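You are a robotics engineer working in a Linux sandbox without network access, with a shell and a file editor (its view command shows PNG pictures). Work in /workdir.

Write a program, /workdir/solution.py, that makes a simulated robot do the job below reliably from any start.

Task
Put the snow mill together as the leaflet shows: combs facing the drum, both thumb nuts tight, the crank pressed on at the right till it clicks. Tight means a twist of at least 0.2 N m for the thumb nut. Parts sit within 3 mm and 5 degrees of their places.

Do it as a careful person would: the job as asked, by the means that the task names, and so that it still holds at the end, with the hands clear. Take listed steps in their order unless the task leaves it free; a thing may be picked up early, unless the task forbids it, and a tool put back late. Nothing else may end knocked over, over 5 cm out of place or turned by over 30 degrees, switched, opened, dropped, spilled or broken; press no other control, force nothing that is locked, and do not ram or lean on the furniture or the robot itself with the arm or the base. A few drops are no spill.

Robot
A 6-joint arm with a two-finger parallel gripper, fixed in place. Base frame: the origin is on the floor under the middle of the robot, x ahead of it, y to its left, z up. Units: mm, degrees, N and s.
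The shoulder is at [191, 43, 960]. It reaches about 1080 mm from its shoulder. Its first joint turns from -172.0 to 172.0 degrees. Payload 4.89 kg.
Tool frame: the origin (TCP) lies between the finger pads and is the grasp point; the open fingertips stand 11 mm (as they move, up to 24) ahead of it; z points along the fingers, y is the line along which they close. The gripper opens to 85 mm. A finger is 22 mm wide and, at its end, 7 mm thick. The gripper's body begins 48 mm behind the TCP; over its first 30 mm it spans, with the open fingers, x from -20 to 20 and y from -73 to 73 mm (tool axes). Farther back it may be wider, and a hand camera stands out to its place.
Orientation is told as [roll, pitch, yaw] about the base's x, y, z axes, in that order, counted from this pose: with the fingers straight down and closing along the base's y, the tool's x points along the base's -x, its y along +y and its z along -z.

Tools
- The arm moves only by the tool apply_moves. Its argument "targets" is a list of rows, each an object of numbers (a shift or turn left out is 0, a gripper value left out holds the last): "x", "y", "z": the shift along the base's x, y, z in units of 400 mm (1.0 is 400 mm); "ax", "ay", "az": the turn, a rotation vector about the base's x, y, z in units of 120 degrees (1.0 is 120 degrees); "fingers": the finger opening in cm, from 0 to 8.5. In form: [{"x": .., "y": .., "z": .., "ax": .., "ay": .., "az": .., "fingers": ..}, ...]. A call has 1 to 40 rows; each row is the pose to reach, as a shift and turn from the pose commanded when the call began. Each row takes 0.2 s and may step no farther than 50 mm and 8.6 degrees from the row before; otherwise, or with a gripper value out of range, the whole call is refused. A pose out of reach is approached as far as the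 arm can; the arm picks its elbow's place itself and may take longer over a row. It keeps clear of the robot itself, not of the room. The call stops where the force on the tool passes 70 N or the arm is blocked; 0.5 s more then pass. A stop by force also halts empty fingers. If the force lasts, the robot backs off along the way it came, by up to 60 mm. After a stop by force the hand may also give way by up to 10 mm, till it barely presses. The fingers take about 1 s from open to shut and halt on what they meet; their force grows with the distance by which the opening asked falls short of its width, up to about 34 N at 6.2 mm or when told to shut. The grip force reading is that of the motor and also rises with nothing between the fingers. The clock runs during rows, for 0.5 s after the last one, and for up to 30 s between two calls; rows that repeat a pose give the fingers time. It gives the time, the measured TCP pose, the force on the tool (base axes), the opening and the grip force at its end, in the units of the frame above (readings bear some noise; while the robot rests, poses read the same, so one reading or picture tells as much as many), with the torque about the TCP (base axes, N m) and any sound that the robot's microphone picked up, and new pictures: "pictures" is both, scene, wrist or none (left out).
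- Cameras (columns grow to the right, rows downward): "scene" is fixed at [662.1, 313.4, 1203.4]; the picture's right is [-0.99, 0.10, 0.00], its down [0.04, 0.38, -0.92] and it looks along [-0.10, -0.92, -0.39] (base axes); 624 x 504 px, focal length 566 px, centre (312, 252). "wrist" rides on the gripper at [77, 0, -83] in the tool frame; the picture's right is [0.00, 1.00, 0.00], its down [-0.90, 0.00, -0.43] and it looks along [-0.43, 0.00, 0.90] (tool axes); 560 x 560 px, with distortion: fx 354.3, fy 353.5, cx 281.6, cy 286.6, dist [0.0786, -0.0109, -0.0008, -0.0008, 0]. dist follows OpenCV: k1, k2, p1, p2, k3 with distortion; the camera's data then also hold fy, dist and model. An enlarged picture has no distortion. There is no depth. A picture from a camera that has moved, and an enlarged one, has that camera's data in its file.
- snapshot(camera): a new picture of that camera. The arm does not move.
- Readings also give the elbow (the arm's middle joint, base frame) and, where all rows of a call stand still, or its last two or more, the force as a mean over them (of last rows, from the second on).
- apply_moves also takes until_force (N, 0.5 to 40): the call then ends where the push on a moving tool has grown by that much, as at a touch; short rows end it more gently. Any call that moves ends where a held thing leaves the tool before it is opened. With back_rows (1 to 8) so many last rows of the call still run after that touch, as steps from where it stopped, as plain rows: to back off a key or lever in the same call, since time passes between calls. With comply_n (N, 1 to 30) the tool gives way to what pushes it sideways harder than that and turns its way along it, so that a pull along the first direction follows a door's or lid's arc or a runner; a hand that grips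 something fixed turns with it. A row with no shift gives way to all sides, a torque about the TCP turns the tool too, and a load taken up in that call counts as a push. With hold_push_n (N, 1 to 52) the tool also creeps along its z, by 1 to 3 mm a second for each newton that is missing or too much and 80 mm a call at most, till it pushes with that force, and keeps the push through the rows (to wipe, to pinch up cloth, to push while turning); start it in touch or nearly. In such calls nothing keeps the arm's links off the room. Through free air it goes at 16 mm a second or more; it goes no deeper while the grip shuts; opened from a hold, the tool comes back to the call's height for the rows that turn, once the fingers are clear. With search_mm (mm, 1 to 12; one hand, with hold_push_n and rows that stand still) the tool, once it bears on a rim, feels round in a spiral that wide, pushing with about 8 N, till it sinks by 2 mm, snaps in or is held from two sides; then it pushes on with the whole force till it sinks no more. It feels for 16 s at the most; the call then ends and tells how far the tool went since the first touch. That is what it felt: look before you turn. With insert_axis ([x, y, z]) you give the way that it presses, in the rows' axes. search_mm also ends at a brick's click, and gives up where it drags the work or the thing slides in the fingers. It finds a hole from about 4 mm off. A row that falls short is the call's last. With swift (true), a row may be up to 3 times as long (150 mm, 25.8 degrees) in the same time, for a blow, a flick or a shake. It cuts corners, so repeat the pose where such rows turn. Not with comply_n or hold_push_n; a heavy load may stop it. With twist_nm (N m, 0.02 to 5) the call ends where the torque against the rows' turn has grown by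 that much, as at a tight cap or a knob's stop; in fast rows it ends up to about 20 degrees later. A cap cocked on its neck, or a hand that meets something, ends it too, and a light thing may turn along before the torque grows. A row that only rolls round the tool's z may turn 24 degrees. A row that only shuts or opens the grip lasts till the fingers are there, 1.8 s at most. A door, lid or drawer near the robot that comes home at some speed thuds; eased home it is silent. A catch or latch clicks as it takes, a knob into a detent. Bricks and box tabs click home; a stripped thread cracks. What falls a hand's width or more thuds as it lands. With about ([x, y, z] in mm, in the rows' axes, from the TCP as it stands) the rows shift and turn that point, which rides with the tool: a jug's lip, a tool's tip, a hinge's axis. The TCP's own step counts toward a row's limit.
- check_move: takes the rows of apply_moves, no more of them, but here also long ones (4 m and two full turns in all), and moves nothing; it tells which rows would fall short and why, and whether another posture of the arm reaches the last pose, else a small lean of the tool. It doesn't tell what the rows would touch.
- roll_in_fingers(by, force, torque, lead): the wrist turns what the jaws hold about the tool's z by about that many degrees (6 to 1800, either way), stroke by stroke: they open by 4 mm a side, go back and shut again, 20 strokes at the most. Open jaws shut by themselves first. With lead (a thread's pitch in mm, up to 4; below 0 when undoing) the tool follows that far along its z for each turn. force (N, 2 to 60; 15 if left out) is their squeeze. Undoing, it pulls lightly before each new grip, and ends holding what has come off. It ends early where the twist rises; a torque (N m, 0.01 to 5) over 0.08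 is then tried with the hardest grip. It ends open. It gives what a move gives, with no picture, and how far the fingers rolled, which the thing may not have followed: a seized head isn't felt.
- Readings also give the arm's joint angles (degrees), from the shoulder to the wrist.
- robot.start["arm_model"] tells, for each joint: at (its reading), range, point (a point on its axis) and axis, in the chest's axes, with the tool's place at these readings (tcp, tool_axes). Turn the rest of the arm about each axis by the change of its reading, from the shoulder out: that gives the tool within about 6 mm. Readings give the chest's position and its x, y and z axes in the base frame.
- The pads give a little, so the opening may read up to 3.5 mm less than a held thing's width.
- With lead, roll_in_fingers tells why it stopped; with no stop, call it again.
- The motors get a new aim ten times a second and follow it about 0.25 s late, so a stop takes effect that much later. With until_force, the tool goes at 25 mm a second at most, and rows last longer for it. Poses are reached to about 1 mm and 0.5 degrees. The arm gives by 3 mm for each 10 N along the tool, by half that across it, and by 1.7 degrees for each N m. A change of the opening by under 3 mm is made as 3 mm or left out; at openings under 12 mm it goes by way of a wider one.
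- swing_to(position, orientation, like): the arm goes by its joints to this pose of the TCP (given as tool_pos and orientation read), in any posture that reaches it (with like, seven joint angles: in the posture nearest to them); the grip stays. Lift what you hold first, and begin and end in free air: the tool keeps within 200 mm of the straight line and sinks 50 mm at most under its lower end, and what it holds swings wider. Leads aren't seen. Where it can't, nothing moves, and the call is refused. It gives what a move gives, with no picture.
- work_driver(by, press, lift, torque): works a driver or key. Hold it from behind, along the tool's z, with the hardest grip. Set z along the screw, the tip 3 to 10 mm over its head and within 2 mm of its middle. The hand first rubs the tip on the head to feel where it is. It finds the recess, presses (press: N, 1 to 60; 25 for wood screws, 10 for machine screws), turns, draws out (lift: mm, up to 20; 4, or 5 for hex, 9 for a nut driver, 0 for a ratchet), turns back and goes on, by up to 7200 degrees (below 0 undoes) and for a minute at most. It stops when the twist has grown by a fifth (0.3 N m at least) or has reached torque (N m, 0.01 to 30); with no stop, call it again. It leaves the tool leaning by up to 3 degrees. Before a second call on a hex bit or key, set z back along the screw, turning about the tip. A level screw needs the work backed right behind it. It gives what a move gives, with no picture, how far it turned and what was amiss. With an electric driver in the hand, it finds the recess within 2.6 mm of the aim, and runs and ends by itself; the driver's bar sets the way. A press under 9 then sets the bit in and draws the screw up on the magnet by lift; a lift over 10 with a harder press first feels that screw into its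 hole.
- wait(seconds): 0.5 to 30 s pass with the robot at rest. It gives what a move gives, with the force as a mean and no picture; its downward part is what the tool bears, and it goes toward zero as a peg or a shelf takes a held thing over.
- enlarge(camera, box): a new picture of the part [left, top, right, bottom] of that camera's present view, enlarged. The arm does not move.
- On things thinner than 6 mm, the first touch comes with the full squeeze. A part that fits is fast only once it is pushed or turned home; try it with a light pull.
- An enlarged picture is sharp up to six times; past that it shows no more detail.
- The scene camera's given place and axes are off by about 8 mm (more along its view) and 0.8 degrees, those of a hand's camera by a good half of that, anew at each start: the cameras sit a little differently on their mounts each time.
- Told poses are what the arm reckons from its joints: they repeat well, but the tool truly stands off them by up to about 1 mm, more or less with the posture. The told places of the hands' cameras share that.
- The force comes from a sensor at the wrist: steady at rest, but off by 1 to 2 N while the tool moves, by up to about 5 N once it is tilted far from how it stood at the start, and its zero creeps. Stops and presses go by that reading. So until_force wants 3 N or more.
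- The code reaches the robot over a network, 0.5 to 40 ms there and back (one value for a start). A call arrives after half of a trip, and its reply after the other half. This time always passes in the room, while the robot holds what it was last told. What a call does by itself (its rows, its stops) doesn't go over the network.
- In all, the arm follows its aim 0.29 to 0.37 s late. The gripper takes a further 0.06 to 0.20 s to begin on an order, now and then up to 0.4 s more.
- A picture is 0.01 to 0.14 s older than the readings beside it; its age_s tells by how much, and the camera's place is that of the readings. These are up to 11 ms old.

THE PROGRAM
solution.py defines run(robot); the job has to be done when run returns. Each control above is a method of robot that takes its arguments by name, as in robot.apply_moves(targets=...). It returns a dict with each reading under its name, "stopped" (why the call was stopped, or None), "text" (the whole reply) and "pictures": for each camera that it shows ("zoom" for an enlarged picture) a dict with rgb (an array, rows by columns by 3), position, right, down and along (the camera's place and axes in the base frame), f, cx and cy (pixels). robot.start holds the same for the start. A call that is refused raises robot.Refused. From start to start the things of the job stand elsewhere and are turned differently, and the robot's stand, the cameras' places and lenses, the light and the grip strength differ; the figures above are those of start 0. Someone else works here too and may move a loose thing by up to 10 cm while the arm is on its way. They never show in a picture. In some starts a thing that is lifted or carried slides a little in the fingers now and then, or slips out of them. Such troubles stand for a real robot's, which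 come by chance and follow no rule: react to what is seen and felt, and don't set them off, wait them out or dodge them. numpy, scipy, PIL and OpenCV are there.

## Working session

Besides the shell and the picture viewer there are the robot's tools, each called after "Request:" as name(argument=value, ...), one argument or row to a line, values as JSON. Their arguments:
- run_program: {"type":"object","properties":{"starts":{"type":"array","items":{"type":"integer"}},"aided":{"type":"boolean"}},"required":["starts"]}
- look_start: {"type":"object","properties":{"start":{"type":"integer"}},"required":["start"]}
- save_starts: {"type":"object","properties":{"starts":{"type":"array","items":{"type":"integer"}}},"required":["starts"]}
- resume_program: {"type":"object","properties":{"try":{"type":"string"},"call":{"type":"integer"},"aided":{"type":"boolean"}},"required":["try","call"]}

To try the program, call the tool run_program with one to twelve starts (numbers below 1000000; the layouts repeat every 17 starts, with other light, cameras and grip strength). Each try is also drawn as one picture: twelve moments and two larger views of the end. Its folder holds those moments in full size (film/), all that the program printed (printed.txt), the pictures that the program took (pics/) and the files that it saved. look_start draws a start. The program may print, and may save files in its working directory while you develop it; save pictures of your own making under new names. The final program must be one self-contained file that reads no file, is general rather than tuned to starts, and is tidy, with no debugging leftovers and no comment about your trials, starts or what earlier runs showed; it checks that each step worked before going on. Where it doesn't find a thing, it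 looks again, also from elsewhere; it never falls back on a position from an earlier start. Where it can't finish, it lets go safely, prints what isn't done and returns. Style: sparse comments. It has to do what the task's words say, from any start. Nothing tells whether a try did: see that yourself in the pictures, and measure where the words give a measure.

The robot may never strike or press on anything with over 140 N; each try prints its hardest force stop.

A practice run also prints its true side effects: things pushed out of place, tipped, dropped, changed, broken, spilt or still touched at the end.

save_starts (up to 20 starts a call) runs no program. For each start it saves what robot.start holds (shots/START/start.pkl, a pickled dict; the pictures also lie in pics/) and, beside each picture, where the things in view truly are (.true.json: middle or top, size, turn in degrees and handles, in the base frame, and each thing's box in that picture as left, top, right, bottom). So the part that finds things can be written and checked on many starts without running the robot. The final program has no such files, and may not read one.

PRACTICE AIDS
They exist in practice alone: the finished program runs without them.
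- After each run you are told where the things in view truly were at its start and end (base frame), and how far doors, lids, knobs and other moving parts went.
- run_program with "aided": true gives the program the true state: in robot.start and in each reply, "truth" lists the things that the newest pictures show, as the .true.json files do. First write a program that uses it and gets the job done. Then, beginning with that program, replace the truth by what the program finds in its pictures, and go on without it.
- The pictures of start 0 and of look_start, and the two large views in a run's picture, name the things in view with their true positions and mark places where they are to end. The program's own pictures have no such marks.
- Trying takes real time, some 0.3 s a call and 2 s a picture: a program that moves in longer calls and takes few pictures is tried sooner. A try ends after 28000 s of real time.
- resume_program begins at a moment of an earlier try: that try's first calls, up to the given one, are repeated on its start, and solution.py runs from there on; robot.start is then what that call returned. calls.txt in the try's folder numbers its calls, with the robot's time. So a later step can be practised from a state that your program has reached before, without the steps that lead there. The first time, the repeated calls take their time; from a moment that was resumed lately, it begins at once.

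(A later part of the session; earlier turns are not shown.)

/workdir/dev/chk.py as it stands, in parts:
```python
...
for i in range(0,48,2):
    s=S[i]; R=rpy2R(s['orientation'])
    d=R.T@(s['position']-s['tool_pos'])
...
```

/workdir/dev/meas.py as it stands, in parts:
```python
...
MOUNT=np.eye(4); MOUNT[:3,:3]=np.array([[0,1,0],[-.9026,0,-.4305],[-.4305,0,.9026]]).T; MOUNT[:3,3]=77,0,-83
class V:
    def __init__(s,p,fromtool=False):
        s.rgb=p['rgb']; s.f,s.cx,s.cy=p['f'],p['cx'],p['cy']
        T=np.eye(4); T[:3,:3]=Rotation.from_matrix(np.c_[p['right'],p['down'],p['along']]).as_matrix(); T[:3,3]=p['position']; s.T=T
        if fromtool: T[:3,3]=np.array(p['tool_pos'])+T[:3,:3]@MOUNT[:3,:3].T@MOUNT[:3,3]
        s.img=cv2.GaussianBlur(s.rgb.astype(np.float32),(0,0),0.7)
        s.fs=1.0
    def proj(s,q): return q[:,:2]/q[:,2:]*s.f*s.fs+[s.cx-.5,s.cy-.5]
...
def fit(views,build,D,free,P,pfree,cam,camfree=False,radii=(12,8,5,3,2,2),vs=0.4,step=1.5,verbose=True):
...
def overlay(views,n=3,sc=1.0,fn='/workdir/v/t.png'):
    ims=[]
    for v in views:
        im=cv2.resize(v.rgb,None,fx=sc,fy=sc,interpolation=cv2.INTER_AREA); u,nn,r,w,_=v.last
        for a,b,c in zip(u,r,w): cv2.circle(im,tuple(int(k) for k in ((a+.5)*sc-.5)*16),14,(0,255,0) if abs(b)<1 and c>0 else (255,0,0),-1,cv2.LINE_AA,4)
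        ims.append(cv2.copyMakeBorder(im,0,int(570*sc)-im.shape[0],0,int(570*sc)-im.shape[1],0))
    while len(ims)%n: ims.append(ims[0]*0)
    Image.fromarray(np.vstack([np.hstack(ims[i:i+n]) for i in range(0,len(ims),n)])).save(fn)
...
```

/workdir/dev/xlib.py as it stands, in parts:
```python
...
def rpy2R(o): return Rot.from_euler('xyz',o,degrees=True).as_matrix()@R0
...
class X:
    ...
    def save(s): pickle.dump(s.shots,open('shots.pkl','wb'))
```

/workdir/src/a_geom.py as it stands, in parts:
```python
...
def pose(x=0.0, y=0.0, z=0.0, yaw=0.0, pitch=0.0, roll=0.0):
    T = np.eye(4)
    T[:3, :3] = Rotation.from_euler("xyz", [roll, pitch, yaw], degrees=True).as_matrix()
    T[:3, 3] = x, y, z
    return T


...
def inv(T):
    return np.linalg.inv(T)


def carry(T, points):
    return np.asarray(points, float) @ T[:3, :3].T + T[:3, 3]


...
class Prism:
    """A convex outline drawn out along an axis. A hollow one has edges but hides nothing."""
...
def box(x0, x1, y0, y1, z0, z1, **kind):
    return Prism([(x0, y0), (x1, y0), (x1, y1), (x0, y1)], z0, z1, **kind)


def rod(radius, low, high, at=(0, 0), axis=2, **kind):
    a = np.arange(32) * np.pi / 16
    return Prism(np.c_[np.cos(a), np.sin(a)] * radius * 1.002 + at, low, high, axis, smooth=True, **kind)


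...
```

```bash
cd /workdir/dev; cat > m4.py <<'E'
from meas import *
S=pickle.load(open('/workdir/dev/s6.pkl','rb')); S7=pickle.load(open('/workdir/dev/s7.pkl','rb'))
_,PM,cam=pickle.load(open('mill.pkl','rb'))
def cham(y,z0,z1,c): return [(-y+c,z0),(y-c,z0),(y,z0+c),(y,z1-c),(y-c,z1),(-y+c,z1),(-y,z1-c),(-y,z0+c)]
def bear(x1,x0,y1,y0,h,c,g,gz,g0,gz1):
    L=[box(-x1,x1,-g0,g0,0,gz)]
    for t in (1,-1):
        L+=[Prism([(t*g0,0),(t*g,0),(t*g,gz1),(t*g0,gz)],-x1,x1,0),Prism([(t*g,0),(t*(y0-c),0),(t*y0,c),(t*y0,h-c),(t*(y0-c),h),(t*g,h)],-x0,x0,0)]
        for s in (1,-1): L+=[Prism([(t*g,0),(t*(y1-c),0),(t*y1,c),(t*y1,h-c),(t*(y1-c),h),(t*g,h)],s*x0,s*x1,0)]
    return L
def keep(x1,x0,y1,y0,h,c):
    return [Prism(cham(y0,0,h,c),-x0,x0,0)]+[Prism(cham(y1,0,h,c),s*x0,s*x1,0) for s in (1,-1)]
def comb(x,t,h,tx,tt,th,a,b,w,o,z1,z2):
    return [box(-x,x,-t,t,0,h),box(-tx,tx,-tt,tt,h,th)]+[Prism([(t,0),(o,0),(o,z1),(t,z2)],k-w,k+w,0) for k in (-b,-a,a,b)]
def nut(r,h,z,rn,rh): return [rod(r,z,h),rod(rn,0,z),rod(rh,z,h,hollow=True)]
def screen(x,y0,y1,t,nx,ny,gx,gy0,gy1,gz): return [box(-x,x,-y0,y1,0,t),box(-nx,nx,-ny,-y0,0,t),box(-gx,gx,-gy0,-gy1,0,gz)]
def rr(x,y,c): return [(-x+c,-y),(x-c,-y),(x,-y+c),(x,y-c),(x-c,y),(-x+c,y),(-x,y-c),(-x,-y+c)]
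def drawer(x,y,h,w,gx,gy,gz0,gz1): return [Prism(rr(x,y,4),0,h,smooth=True),Prism(rr(x-w,y-w,3),0,h,smooth=True,hollow=True),box(-gx,gx,-gy,-y,gz0,gz1)]
def lid(x,z0,z1,p,r,h): return [box(-x,x,-x,x,z0,z1),box(-p,p,-p,p,0,z0),rod(r,z1,h)]
def hopper(x,y,w,h,fx,fy,ft,ex0,ex1,ey,sx,sy,r):
    L=[]
    for s in (1,-1): L+=[box(-x,x,s*(y-w),s*y,ft,h),box(s*(x-w),s*x,-y+w,y-w,ft,h),box(s*(x-w),s*fx,-fy,fy,0,ft),box(-x+w,x-w,s*(y-w),s*fy,0,ft),box(s*ex0,s*ex1,s*fy,s*ey,0,ft),rod(r,0,ft,(s*sx,s*sy),hollow=True)]
    return L
def drum(r,x0,x1,rc,xc0,xc1): return [rod(r,x0,x1,axis=0),rod(rc,xc0,xc1,axis=0)]+[rod(15.5,k-2,k+2,axis=0,drawn=False) for k in (-28,-14,0,14,28)]
def crank(r,l,a0,a1,w,y,yk,rk,k0,k1,k2):
    return [rod(r,0,l,axis=0),box(a0,a1,-y,0,-w,w),rod(rk,k0,k1,(-yk,0),axis=0),rod(rk-3,a1,k2,(-yk,0),axis=0,drawn=False)]
Z=741
J=dict(
 bear=(bear,dict(x1=9.5,x0=6.5,y1=16,y0=12.2,h=16,c=1,g=5,gz=10,g0=2.5,gz1=12.5),pose(483,-709,Z,-115),[19,20,21,22]),
 keep=(keep,dict(x1=9.5,x0=6.5,y1=16,y0=12.2,h=19,c=1),pose(543,-570,Z,125),[23,24,25,26]),
 comb=(comb,dict(x=39.5,t=1.6,h=44,tx=12,tt=2,th=60,a=7,b=21,w=1.8,o=17,z1=18,z2=38),pose(521,-456,Z,-42)@pose(0,-7.5),[27,28,29]),
 nut=(nut,dict(r=13.4,h=19,z=6,rn=8,rh=3.2),pose(490,-517,Z),[31,32]),
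 screen=(screen,dict(x=44.5,y0=44.5,y1=44.5,t=2,nx=20,ny=54,gx=6,gy0=68.5,gy1=48,gz=22),pose(626,-652,Z,-75)@pose(0,12),[11,12,13,14]),
 drawer=(drawer,dict(x=44,y=45,h=52,w=2.5,gx=5,gy=63,gz0=14,gz1=46),pose(493,-840,Z,-122)@pose(0,9),[15,16,17,18]),
 lid=(lid,dict(x=41,z0=8,z1=11,p=35,r=11,h=33),pose(213,-327,Z,151),[37,38,39]),
 hopper=(hopper,dict(x=40,y=40,w=2.5,h=50,fx=56,fy=46,ft=4,ex0=25,ex1=51,ey=91,sx=38.2,sy=78.5,r=4),pose(179,-482,Z,51),[44,45,46,47]),
 drum=(drum,dict(r=4.8,x0=-61,x1=77,rc=11,xc0=-36,xc1=36),pose(346,-284,Z+33,136)@pose(-8),[33,34,35,36]),
 crank=(crank,dict(r=11.3,l=24,a0=19,a1=24,w=7,y=72,yk=63,rk=11,k0=30,k1=56,k2=60),pose(300,-413,Z+11.3,50)@pose(-30,31.5),[40,41,42,43]))
if __name__=='__main__':
  A=[]
  for k in sys.argv[1:]:
    f,D,P,ids=J[k]; W=[V(S[i],True) for i in ids]; print(k)
    sc=np.mean([v.f/np.linalg.norm(v.T[:3,3]-P[:3,3]) for v in W]); pf=[0,1,5]+([2,4] if k in('drum',) else [2,3,4] if k=='crank' else [])
    D1,P,_,off=fit(W,f,D,[],P,pf,cam,radii=[int(sc*a+2) for a in (2.5,1.5,1,.7)],vs=.6,step=6/sc,verbose=False)
    D1,P,_,off=fit(W,f,D,[a for a in D if a not in('x0' if k=='drum' else '',)],P,pf+[2],cam,radii=[int(sc*a+2) for a in (2,1.5,1,.7,.5,.3,.1,.1)],vs=.4,step=6/sc)
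    A+=W
  overlay(A,5,.7)
E
python3 m4.py bear keep comb nut screen lid
```

```text
bear
inl 0.91 med 0.19 pose [ 483.16 -709.28  739.9 ] [   0.    -0.  -115.5] cam [ 1.41  2.39  3.17  0.4  -0.17  0.09  0.  ] offrms [0.07 0.12 0.03 0.01 0.   0.  ]
x1=9.66, x0=6.58, y1=16.06, y0=12.08, h=16.04, c=1.00, g=5.40, gz=10.82, g0=2.73(±0.2), gz1=13.41
keep
inl 0.86 med 0.23 pose [ 542.98 -570.26  740.18] [ -0.     0.   124.81] cam [ 1.41  2.39  3.17  0.4  -0.17  0.09 -0.  ] offrms [0.24 0.19 0.13 0.01 0.02 0.  ]
x1=9.63, x0=6.58, y1=16.04, y0=12.08, h=19.43, c=0.99
comb
inl 0.62 med 0.53 pose [ 515.66 -461.28  739.91] [  0.     0.   -42.35] cam [ 1.41  2.39  3.17  0.4  -0.17  0.09 -0.  ] offrms [0.18 0.12 0.06 0.01 0.01 0.  ]
x=39.48, t=1.88, h=43.34, tx=11.98, tt=2.00, th=60.67, a=7.17, b=21.03, w=1.89, o=16.94, z1=19.86, z2=39.82(±0.4)
nut
inl 0.83 med 0.14 pose [ 489.76 -516.88  744.8 ] [0.   0.   4.84] cam [ 1.41  2.39  3.17  0.4  -0.17  0.09 -0.  ] offrms [0.13 0.05 0.1  0.01 0.01 0.  ]
r=13.62, h=14.23(±1.3), z=1.07(±1.3), rn=12.26(±1.6), rh=3.31
screen
inl 0.85 med 0.21 pose [ 637.39 -648.95  740.03] [ -0.    -0.   -74.62] cam [ 1.41  2.39  3.17  0.4  -0.17  0.09 -0.  ] offrms [0.05 0.12 0.21 0.02 0.01 0.  ]
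x=44.43, y0=44.08(±1.3), y1=44.72(±1.3), t=2.70, nx=19.84, ny=54.20(±1.3), gx=5.20, gy0=68.10(±1.3), gy1=48.90(±1.3), gz=21.43
lid
inl 0.87 med 0.15 pose [ 212.63 -326.74  740.32] [  0.    -0.   151.03] cam [ 1.41  2.39  3.17  0.4  -0.17  0.09 -0.  ] offrms [0.1  0.05 0.09 0.   0.01 0.  ]
x=41.08, z0=8.29(±0.3), z1=10.72(±0.3), p=35.06(±0.3), r=10.77, h=32.98(±0.4)
```

View /workdir/v/t.png

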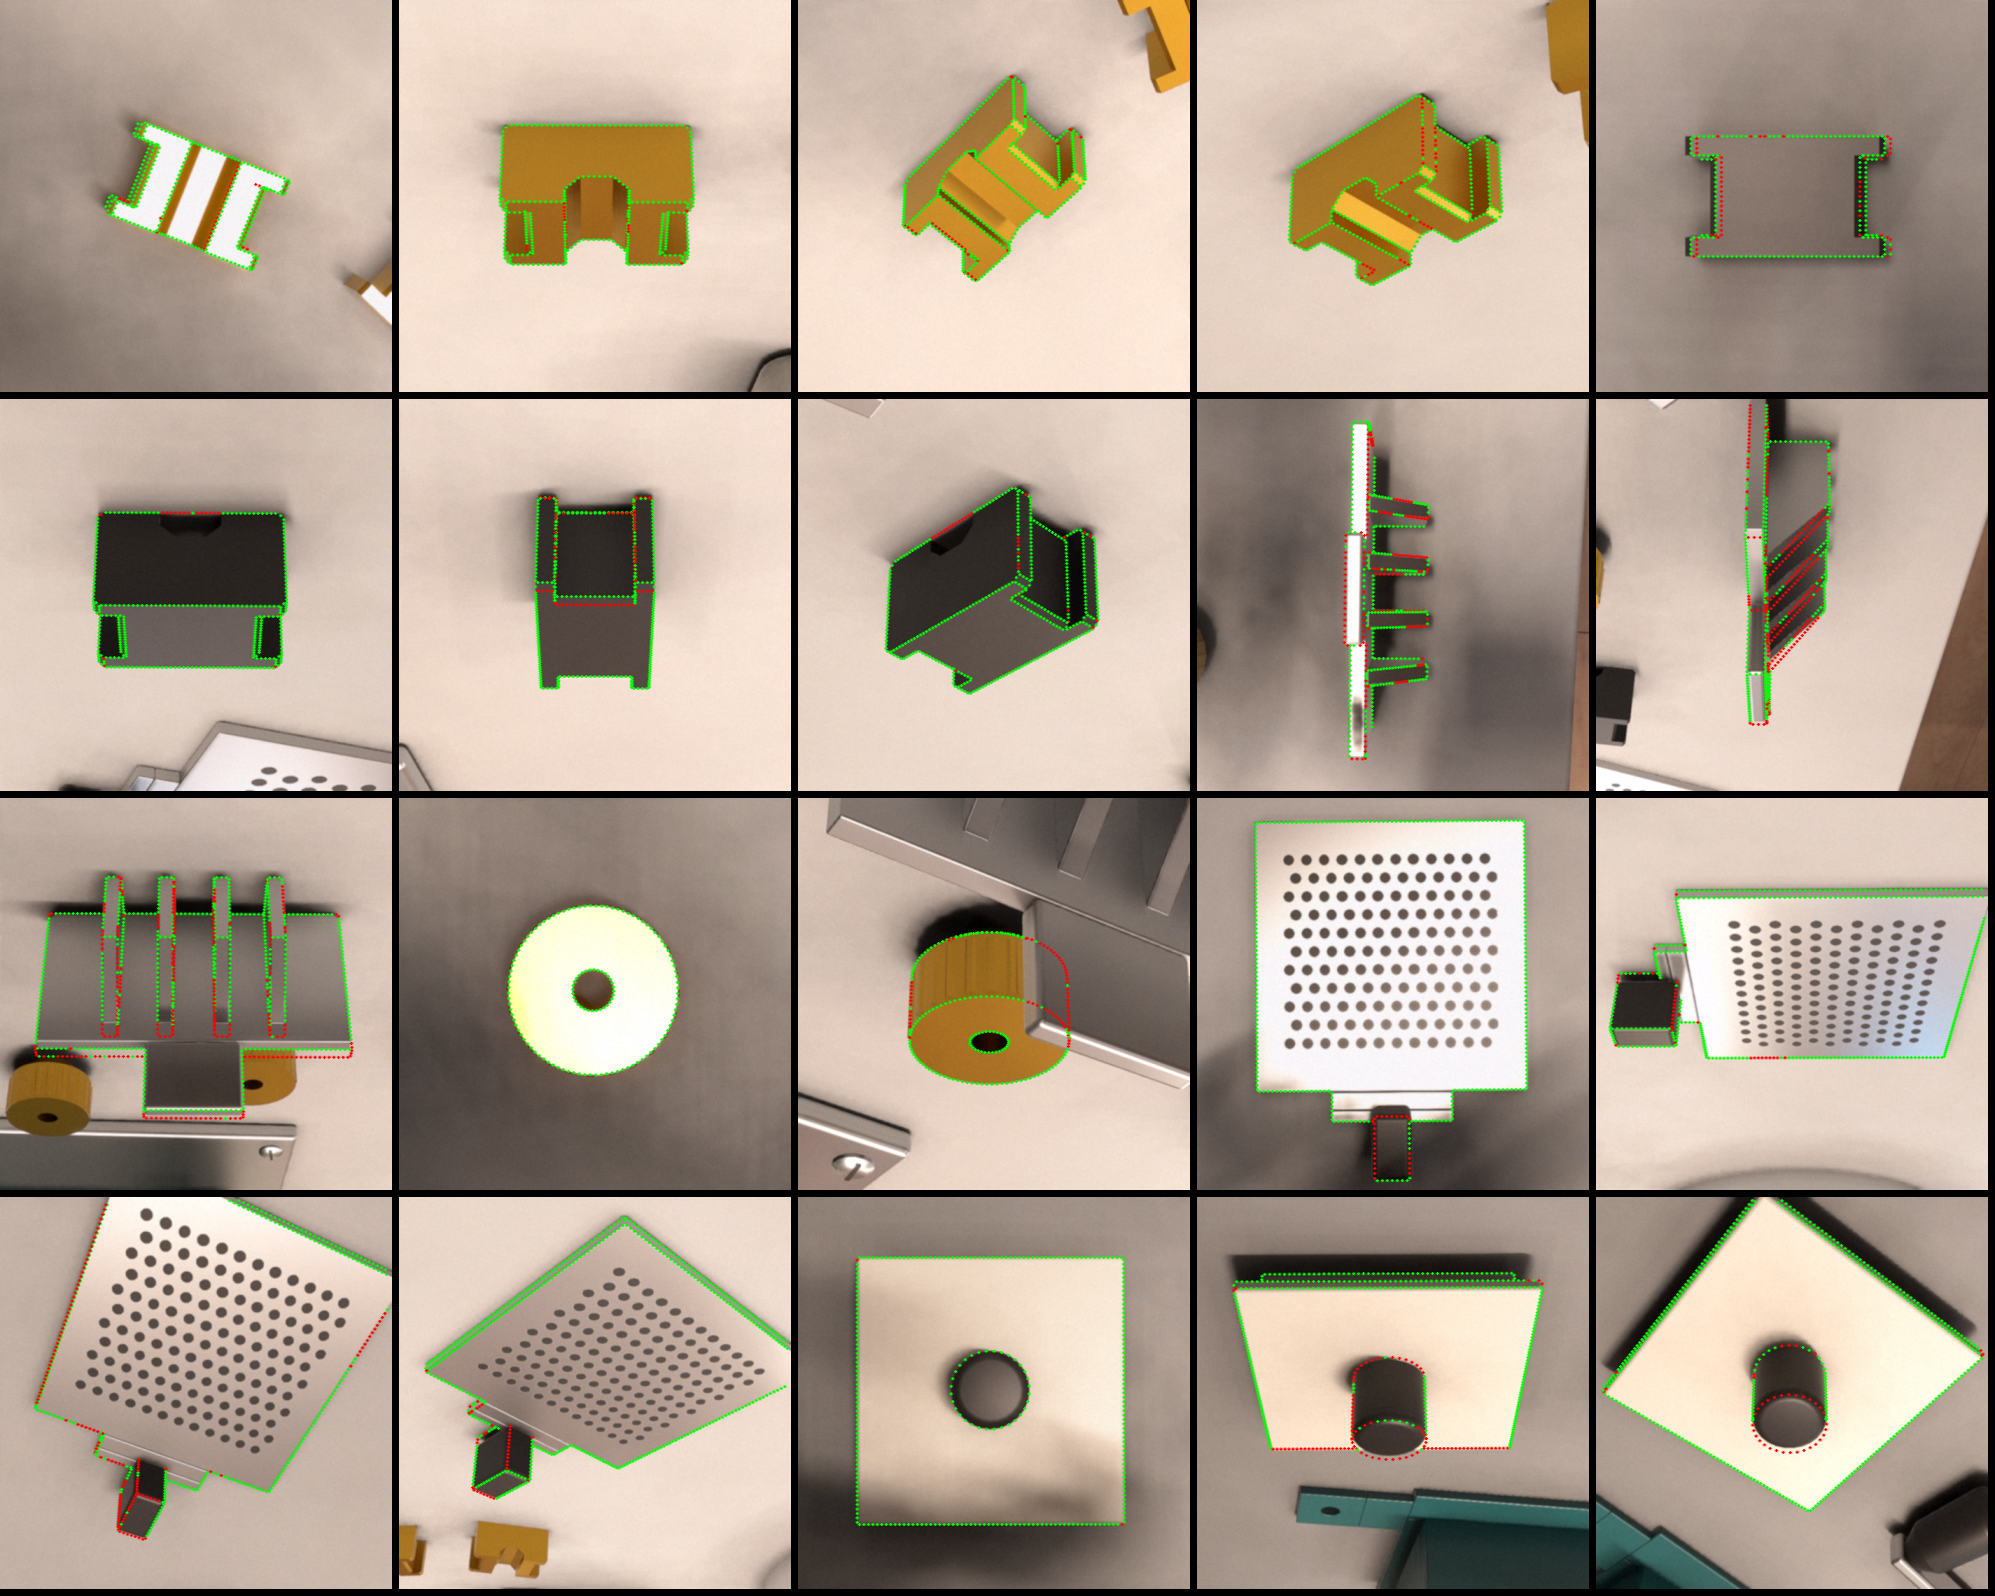

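```bash
cd /workdir/dev; sed -i 's/x=39.5,t=1.6,h=44,tx=12,tt=2,th=60,a=7,b=21,w=1.8,o=17,z1=18,z2=38/x=39.5,t=2,h=41,tx=12,tt=2,th=60,a=7,b=21,w=2,o=17,z1=20,z2=36/; s/^Z=741/Z=740/' m4.py; python3 m4.py comb drawer hopper drum crank; cat > m5.py <<'E'
from meas import *
S7=pickle.load(open('/workdir/dev/s7.pkl','rb'))
_,PM,cam=pickle.load(open('mill.pkl','rb'))
def fing(x,y0,y1,tip,z0,y2,z2):
    return [b for s in (1,-1) for b in (box(-x,x,s*y0,s*y1,z0,tip),)]+[box(-7.5,7.5,s*y1,s*y2,-40,z2,drawn=False) for s in(1,-1)]+[box(-20,20,s*y0,s*(y0+40),-60,z0-3,drawn=False) for s in (1,-1)]
A=[]
for s in S7[12:20]:
    v=V(s,True); w=s['width']; P=v.T@inv(MOUNT)
    D=dict(x=11,y0=w/2,y1=w/2+7,tip=24-13*(w/85)**2.3,z0=24-13*(w/85)**2.3-37.5,y2=w/2+14,z2=24-13*(w/85)**2.3-7)
    print(w)
    fit([v],fing,D,['y0','y1','tip','z0'],P,[1],cam,radii=(10,8,5,3,2,2),vs=.01,step=.7); A.append(v)
overlay(A,4,.8,'/workdir/v/t2.png')
E
python3 m5.py | grep -v '^$' | cut -c1-90
```

```text
comb
inl 0.77 med 0.41 pose [ 515.7  -461.41  739.95] [ -0.     0.   -42.37] cam [ 1.41  2.39  3.17  0.4  -0.17  0.09 -0.  ] offrms [0.21 0.16 0.03 0.01 0.01 0.  ]
x=39.48, t=1.97, h=40.87, tx=12.03, tt=1.97, th=59.83, a=7.04, b=21.08, w=1.99, o=17.00, z1=19.83, z2=35.84
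drawer
inl 0.71 med 0.39 pose [ 500.92 -845.6   740.49] [  -0.     -0.   -122.33] cam [ 1.41  2.39  3.17  0.4  -0.17  0.09  0.  ] offrms [0.06 0.18 0.09 0.01 0.   0.  ]
x=44.05, y=44.10, h=51.09, w=2.86, gx=6.07, gy=63.60, gz0=12.87(±0.2), gz1=44.26
hopper
inl 0.86 med 0.32 pose [ 179.24 -481.59  740.25] [ 0.   -0.   51.36] cam [ 1.41  2.39  3.17  0.4  -0.17  0.09  0.  ] offrms [0.12 0.13 0.18 0.01 0.01 0.01]
x=38.97, y=38.95, w=2.69, h=49.51, fx=56.20, fy=46.05, ft=3.32, ex0=25.02, ex1=51.18, ey=91.32(±0.2), sx=38.17, sy=78.44(±0.2), r=3.97
drum
inl 0.76 med 0.35 pose [ 350.57 -288.45  773.05] [  0.     0.07 135.93] cam [ 1.41  2.39  3.17  0.4  -0.17  0.09 -0.  ] offrms [0.08 0.07 0.07 0.   0.   0.  ]
r=4.93, x1=75.31(±0.3), rc=10.97, xc0=-37.24(±0.2), xc1=33.66(±0.3)
crank
inl 0.32 med 0.49 pose [ 257.43 -416.65  752.58] [-1.08  2.55 49.77] cam [ 1.41  2.39  3.17  0.4  -0.17  0.09 -0.  ] offrms [0.15 0.03 0.01 0.   0.01 0.  ]
r=12.10(±0.2), l=24.60(±0.8), a0=19.72(±0.8), a1=24.03(±0.8), w=7.15, y=71.55(±0.4), yk=62.09(±0.4), rk=11.04(±0.3), k0=30.12(±1.0), k1=55.21(±1.1), k2=60.00(±3.0)
85.1
inl 0.83 med 0.15 pose [ 520.35 -330.5  1000.2 ] [-179.92    0.18   90.18] cam [ 1.41  2.3
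y0=42.99, y1=49.63, tip=10.46(±0.3), z0=-27.11
70.4
inl 0.83 med 0.12 pose [ 520.33 -330.5  1000.3 ] [-179.92    0.18   90.18] cam [ 1.41  2.3
y0=35.46, y1=42.08, tip=15.74(±0.3), z0=-21.75
55.2
inl 0.86 med 0.12 pose [ 520.33 -330.5  1000.2 ] [-179.92    0.18   90.18] cam [ 1.41  2.3
y0=27.89, y1=34.51, tip=19.42(±0.3), z0=-18.03
40.3
inl 0.88 med 0.08 pose [ 520.33 -330.5  1000.3 ] [-179.92    0.18   90.18] cam [ 1.41  2.3
y0=20.36, y1=26.97, tip=21.93(±0.4), z0=-15.45
27.2
inl 0.88 med 0.09 pose [ 520.32 -330.5  1000.3 ] [-179.92    0.18   90.18] cam [ 1.41  2.3
y0=13.82, y1=20.41, tip=23.21(±0.5), z0=-14.13(±0.2)
19.2
inl 0.86 med 0.10 pose [ 520.32 -330.5  1000.2 ] [-179.92    0.18   90.18] cam [ 1.41  2.3
y0=9.79, y1=16.40, tip=23.57(±0.6), z0=-13.73(±0.2)
10.4
inl 0.87 med 0.13 pose [ 520.33 -330.5  1000.3 ] [-179.92    0.18   90.18] cam [ 1.41  2.3
y0=5.25, y1=11.86, tip=23.68(±0.4), z0=-13.37(±0.6)
2.9
inl 0.96 med 0.19 pose [ 520.33 -330.5  1000.3 ] [-179.92    0.18   90.18] cam [ 1.41  2.3
y0=1.45, y1=8.04, tip=22.80(±2.2), z0=-11.38(±1.7)
```

View /workdir/v/t.png

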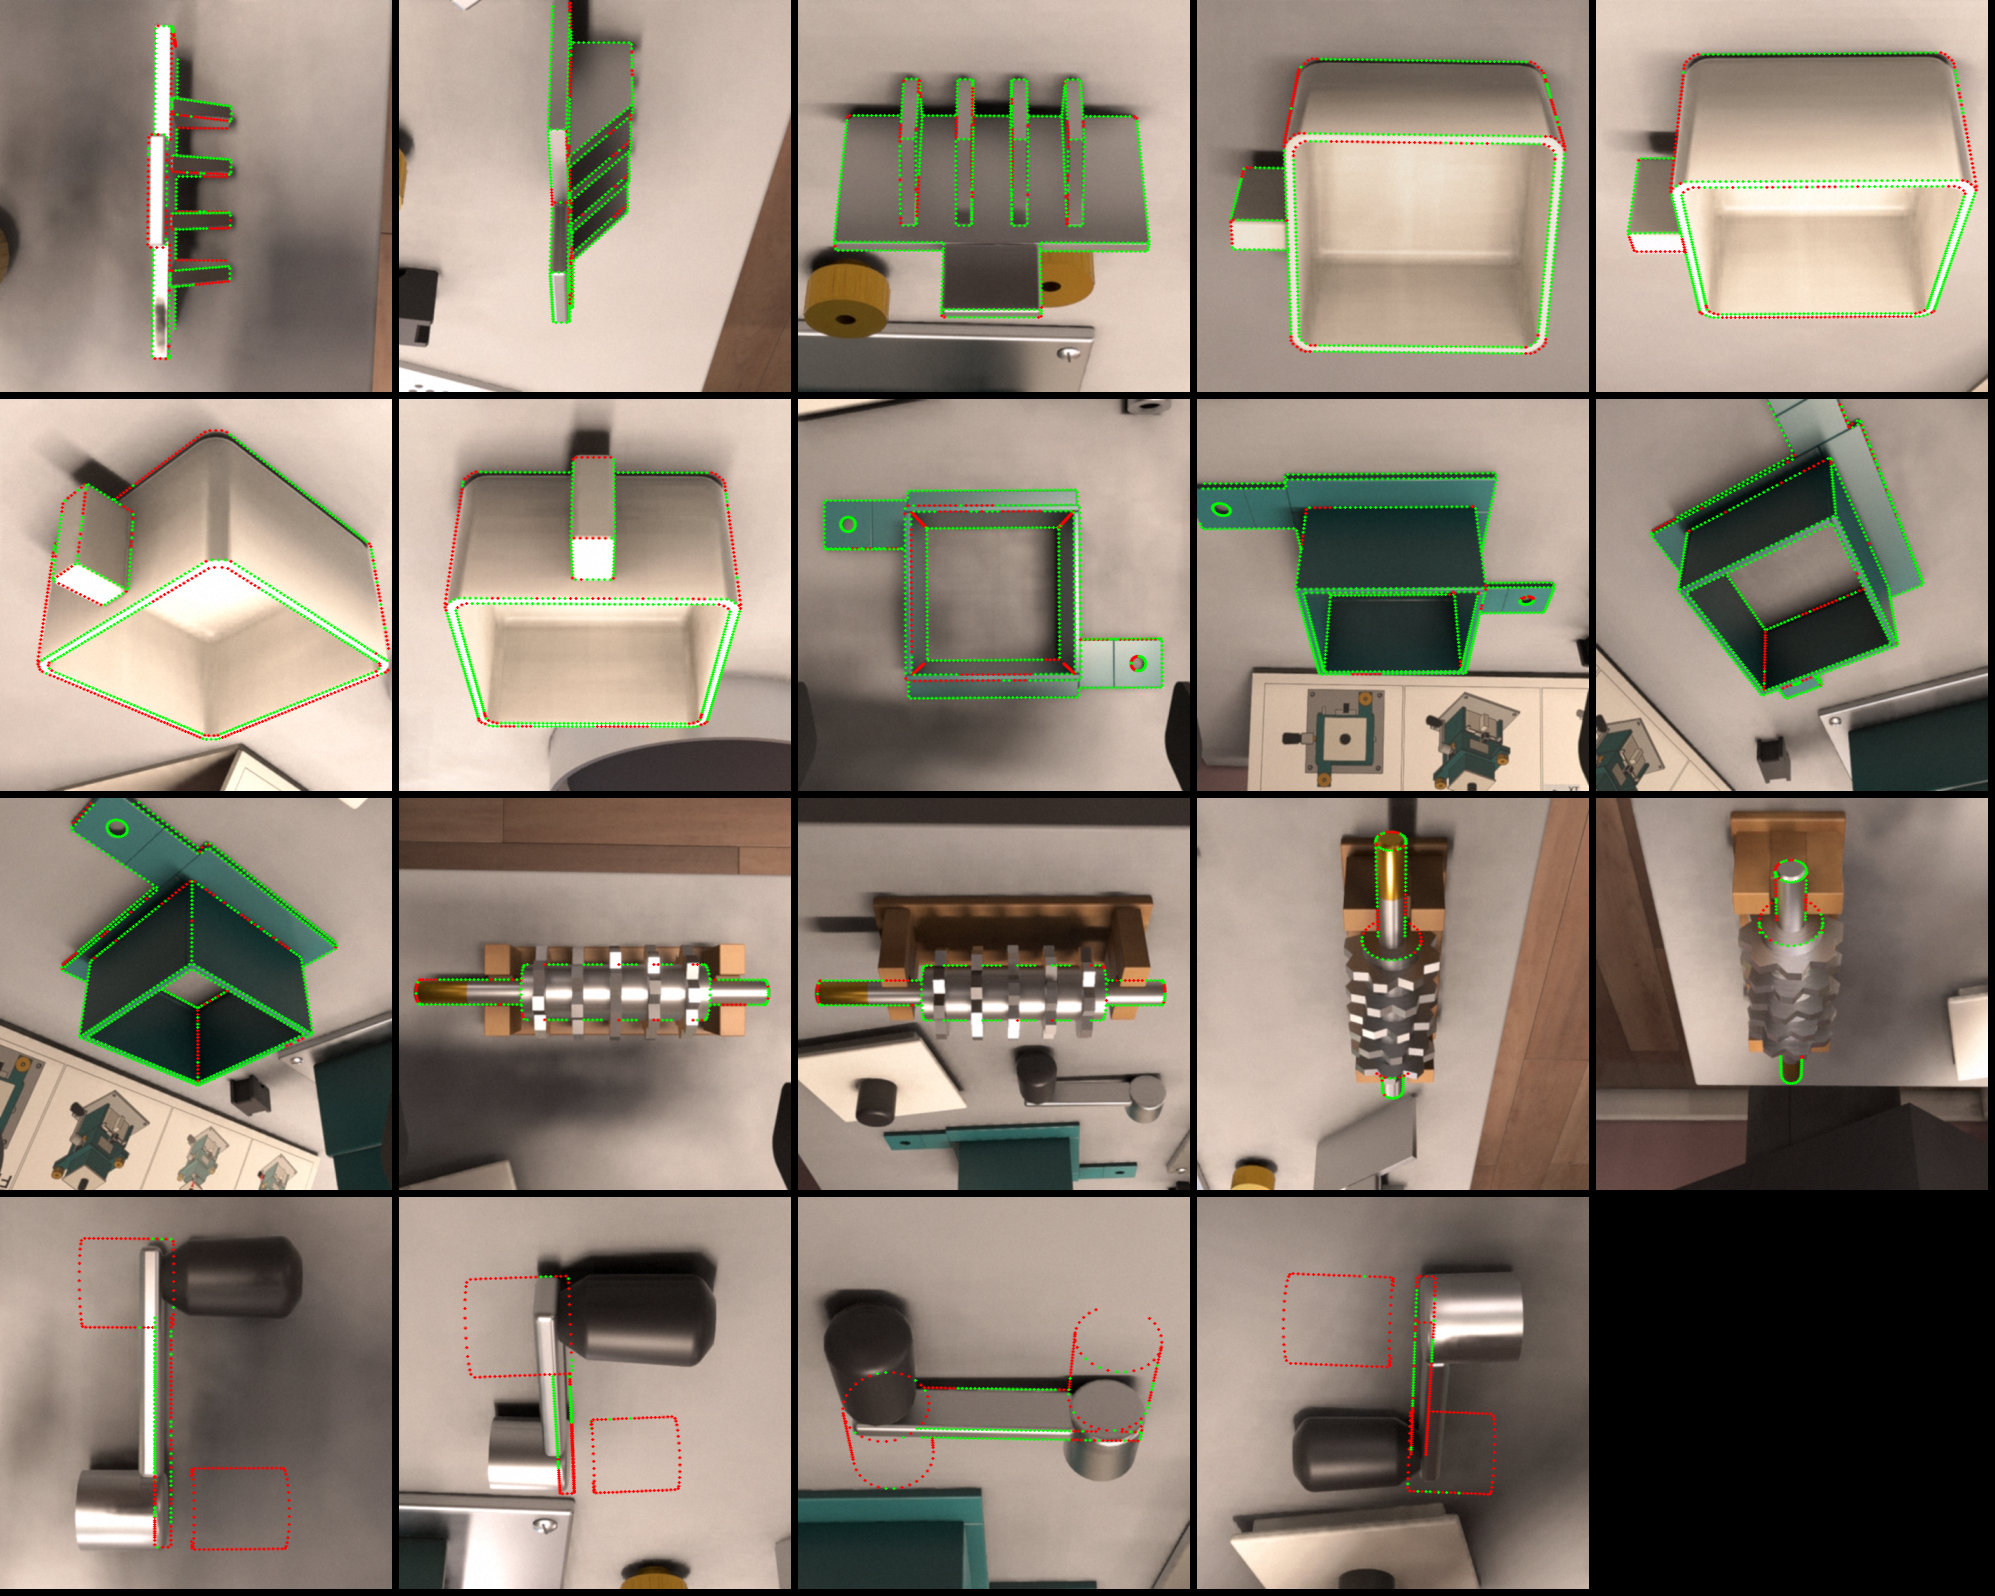

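View /workdir/v/t2.png

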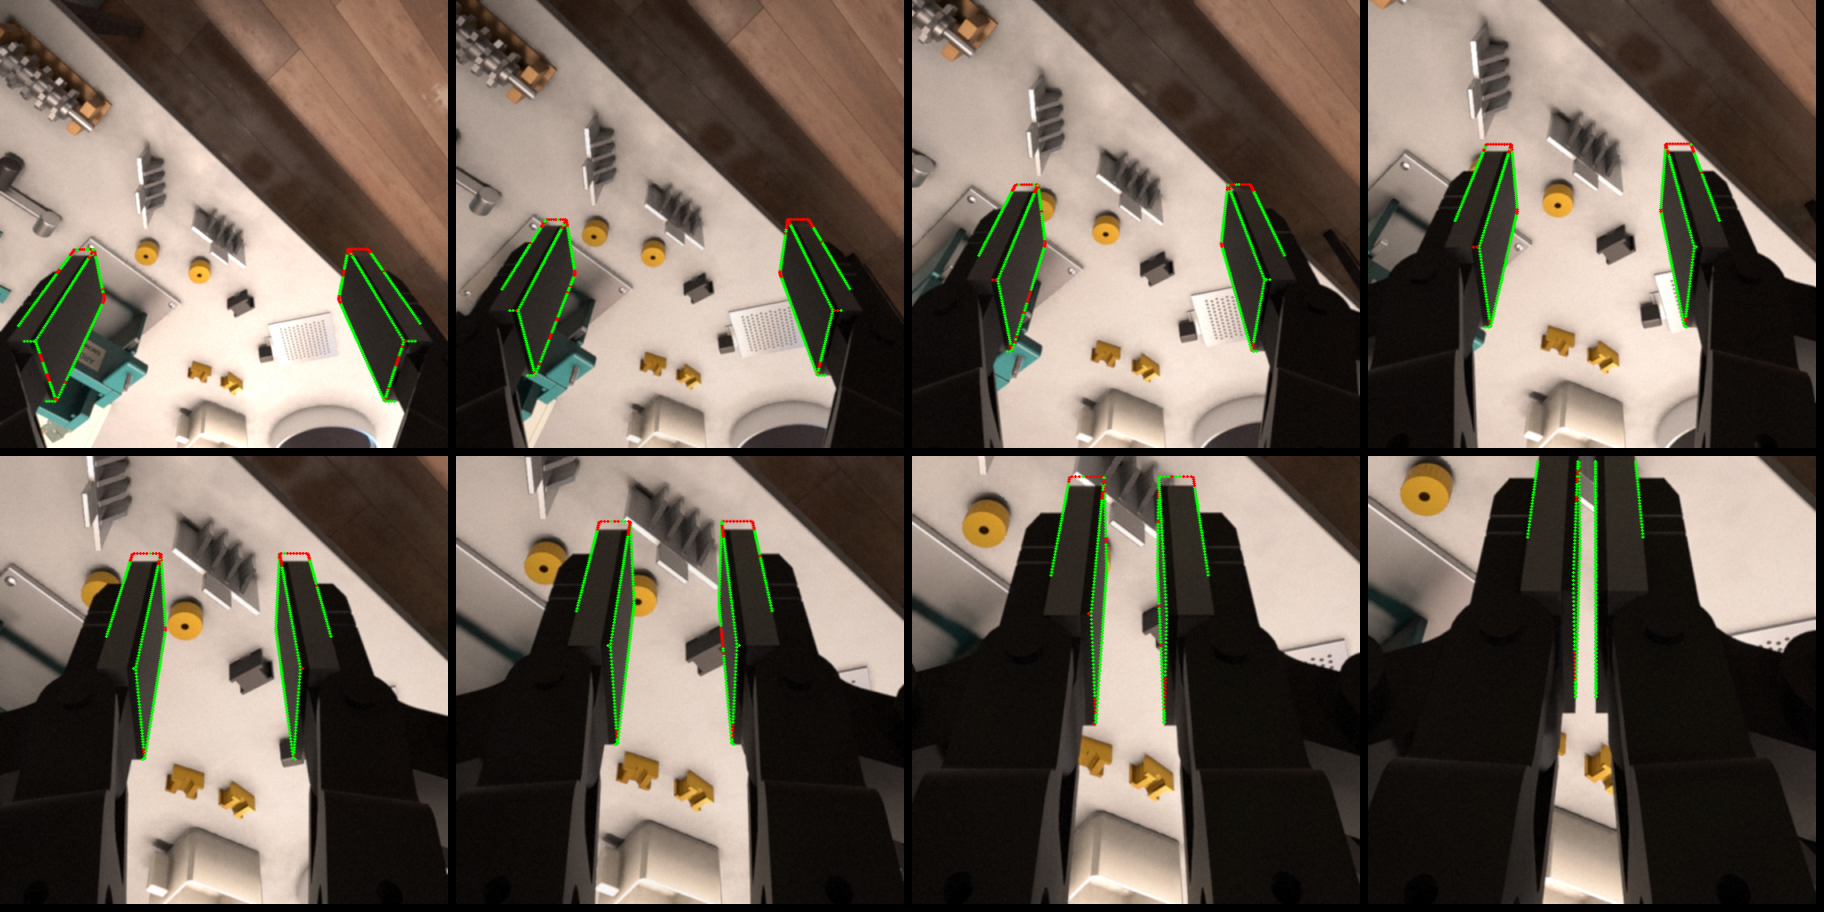

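```bash
cd /workdir/dev; python3 - <<'E'
s=open('m4.py').read()
s=s.replace("box(a0,a1,-y,0,-w,w),rod(rk,k0,k1,(-yk,0),axis=0),rod(rk-3,a1,k2,(-yk,0),axis=0,drawn=False)","box(a0,a1,0,y,-w,w),rod(rk,k0,k1,(yk,0),axis=0),rod(rk-3,a1,k2,(yk,0),axis=0,drawn=False)").replace("@pose(-30,31.5)","@pose(-30,-31.5)").replace("a0=19,a1=24","a0=17.5,a1=22.5")
s=s.replace("Z=740","""def rest(x,y,t,x0,x1,y1,y0,h,hz): return [box(-x,x,-y,y,0,t)]+[box(s*x0,s*x1,t_*y0,t_*y1,t,h) for s in (1,-1) for t_ in (1,-1)]+[box(s*x0,s*x1,-y0,y0,t,hz) for s in (1,-1)]+[rod(17,-35,35,(0,33),axis=0,drawn=False),rod(5,-60,78,(0,33),axis=0,drawn=False)]
Z=740""").replace("J=dict(","J=dict(rest=(rest,dict(x=56,y=20,t=4,x0=40,x1=50,y1=18,y0=6,h=35,hz=28),pose(353,-289,Z,136),[33,34,35,36]),")
open('m4.py','w').write(s)
E
python3 m4.py crank rest; cat > m6.py <<'E'
from meas import *
S7=pickle.load(open('/workdir/dev/s7.pkl','rb'))
ims=[]
for s,ax in zip(S7[21:24],(0,0,1)):
    v=V(s); T=np.eye(4); T[:3,:3]=rpy2R(s['orientation']); T[:3,3]=s['tool_pos']
    a,b=np.meshgrid(np.arange(-110,110,1/3),np.arange(-170,40,1/3))
    p=np.c_[a.ravel()*(ax==1),a.ravel()*(ax==0),b.ravel()]
    u=v.proj(carry(inv(v.T)@T,p)).reshape(a.shape+(2,)).astype(np.float32)
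    im=cv2.remap((255*(v.rgb/255)**.5).astype(np.uint8),u[...,0],u[...,1],cv2.INTER_LINEAR)
    for k in range(-100,101,20): im[:,(k+110)*3]=(255,255,0) if k==0 else (0,160,255); cv2.putText(im,str(k),((k+110)*3,12),0,.4,(255,255,0))
    for k in range(-160,40,20): im[(k+170)*3]=(255,255,0) if k==0 else (0,160,255); cv2.putText(im,str(k),(0,(k+170)*3),0,.4,(255,255,0))
    ims.append(im); print(carry(inv(T),v.T[:3,3]))
Image.fromarray(np.hstack(ims)).save('/workdir/v/t2.png')
E
python3 m6.py
```

```text
crank
inl 0.61 med 0.45 pose [ 305.07 -457.26  750.57] [-1.08 -2.35 49.71] cam [ 1.41  2.39  3.17  0.4  -0.17  0.09 -0.  ] offrms [0.16 0.07 0.01 0.   0.01 0.  ]
r=11.02, l=23.10, a0=17.17, a1=22.06, w=6.80, y=71.77(±0.2), yk=64.34, rk=10.89, k0=28.92(±0.3), k1=56.79(±0.3), k2=60.00(±3.0)
rest
inl 0.77 med 0.39 pose [ 352.57 -289.06  739.64] [ -0.     0.   135.97] cam [ 1.41  2.39  3.17  0.4  -0.17  0.09 -0.  ] offrms [0.08 0.06 0.04 0.   0.01 0.  ]
x=55.96, y=20.13, t=4.99(±0.2), x0=41.32, x1=51.07, y1=17.98, y0=6.28, h=35.22(±0.2), hz=28.59(±0.6)
[ 735.36 -122.89 -308.78]
[ 736.24 -122.9  -306.41]
[ 129.42  736.29 -303.86]
```

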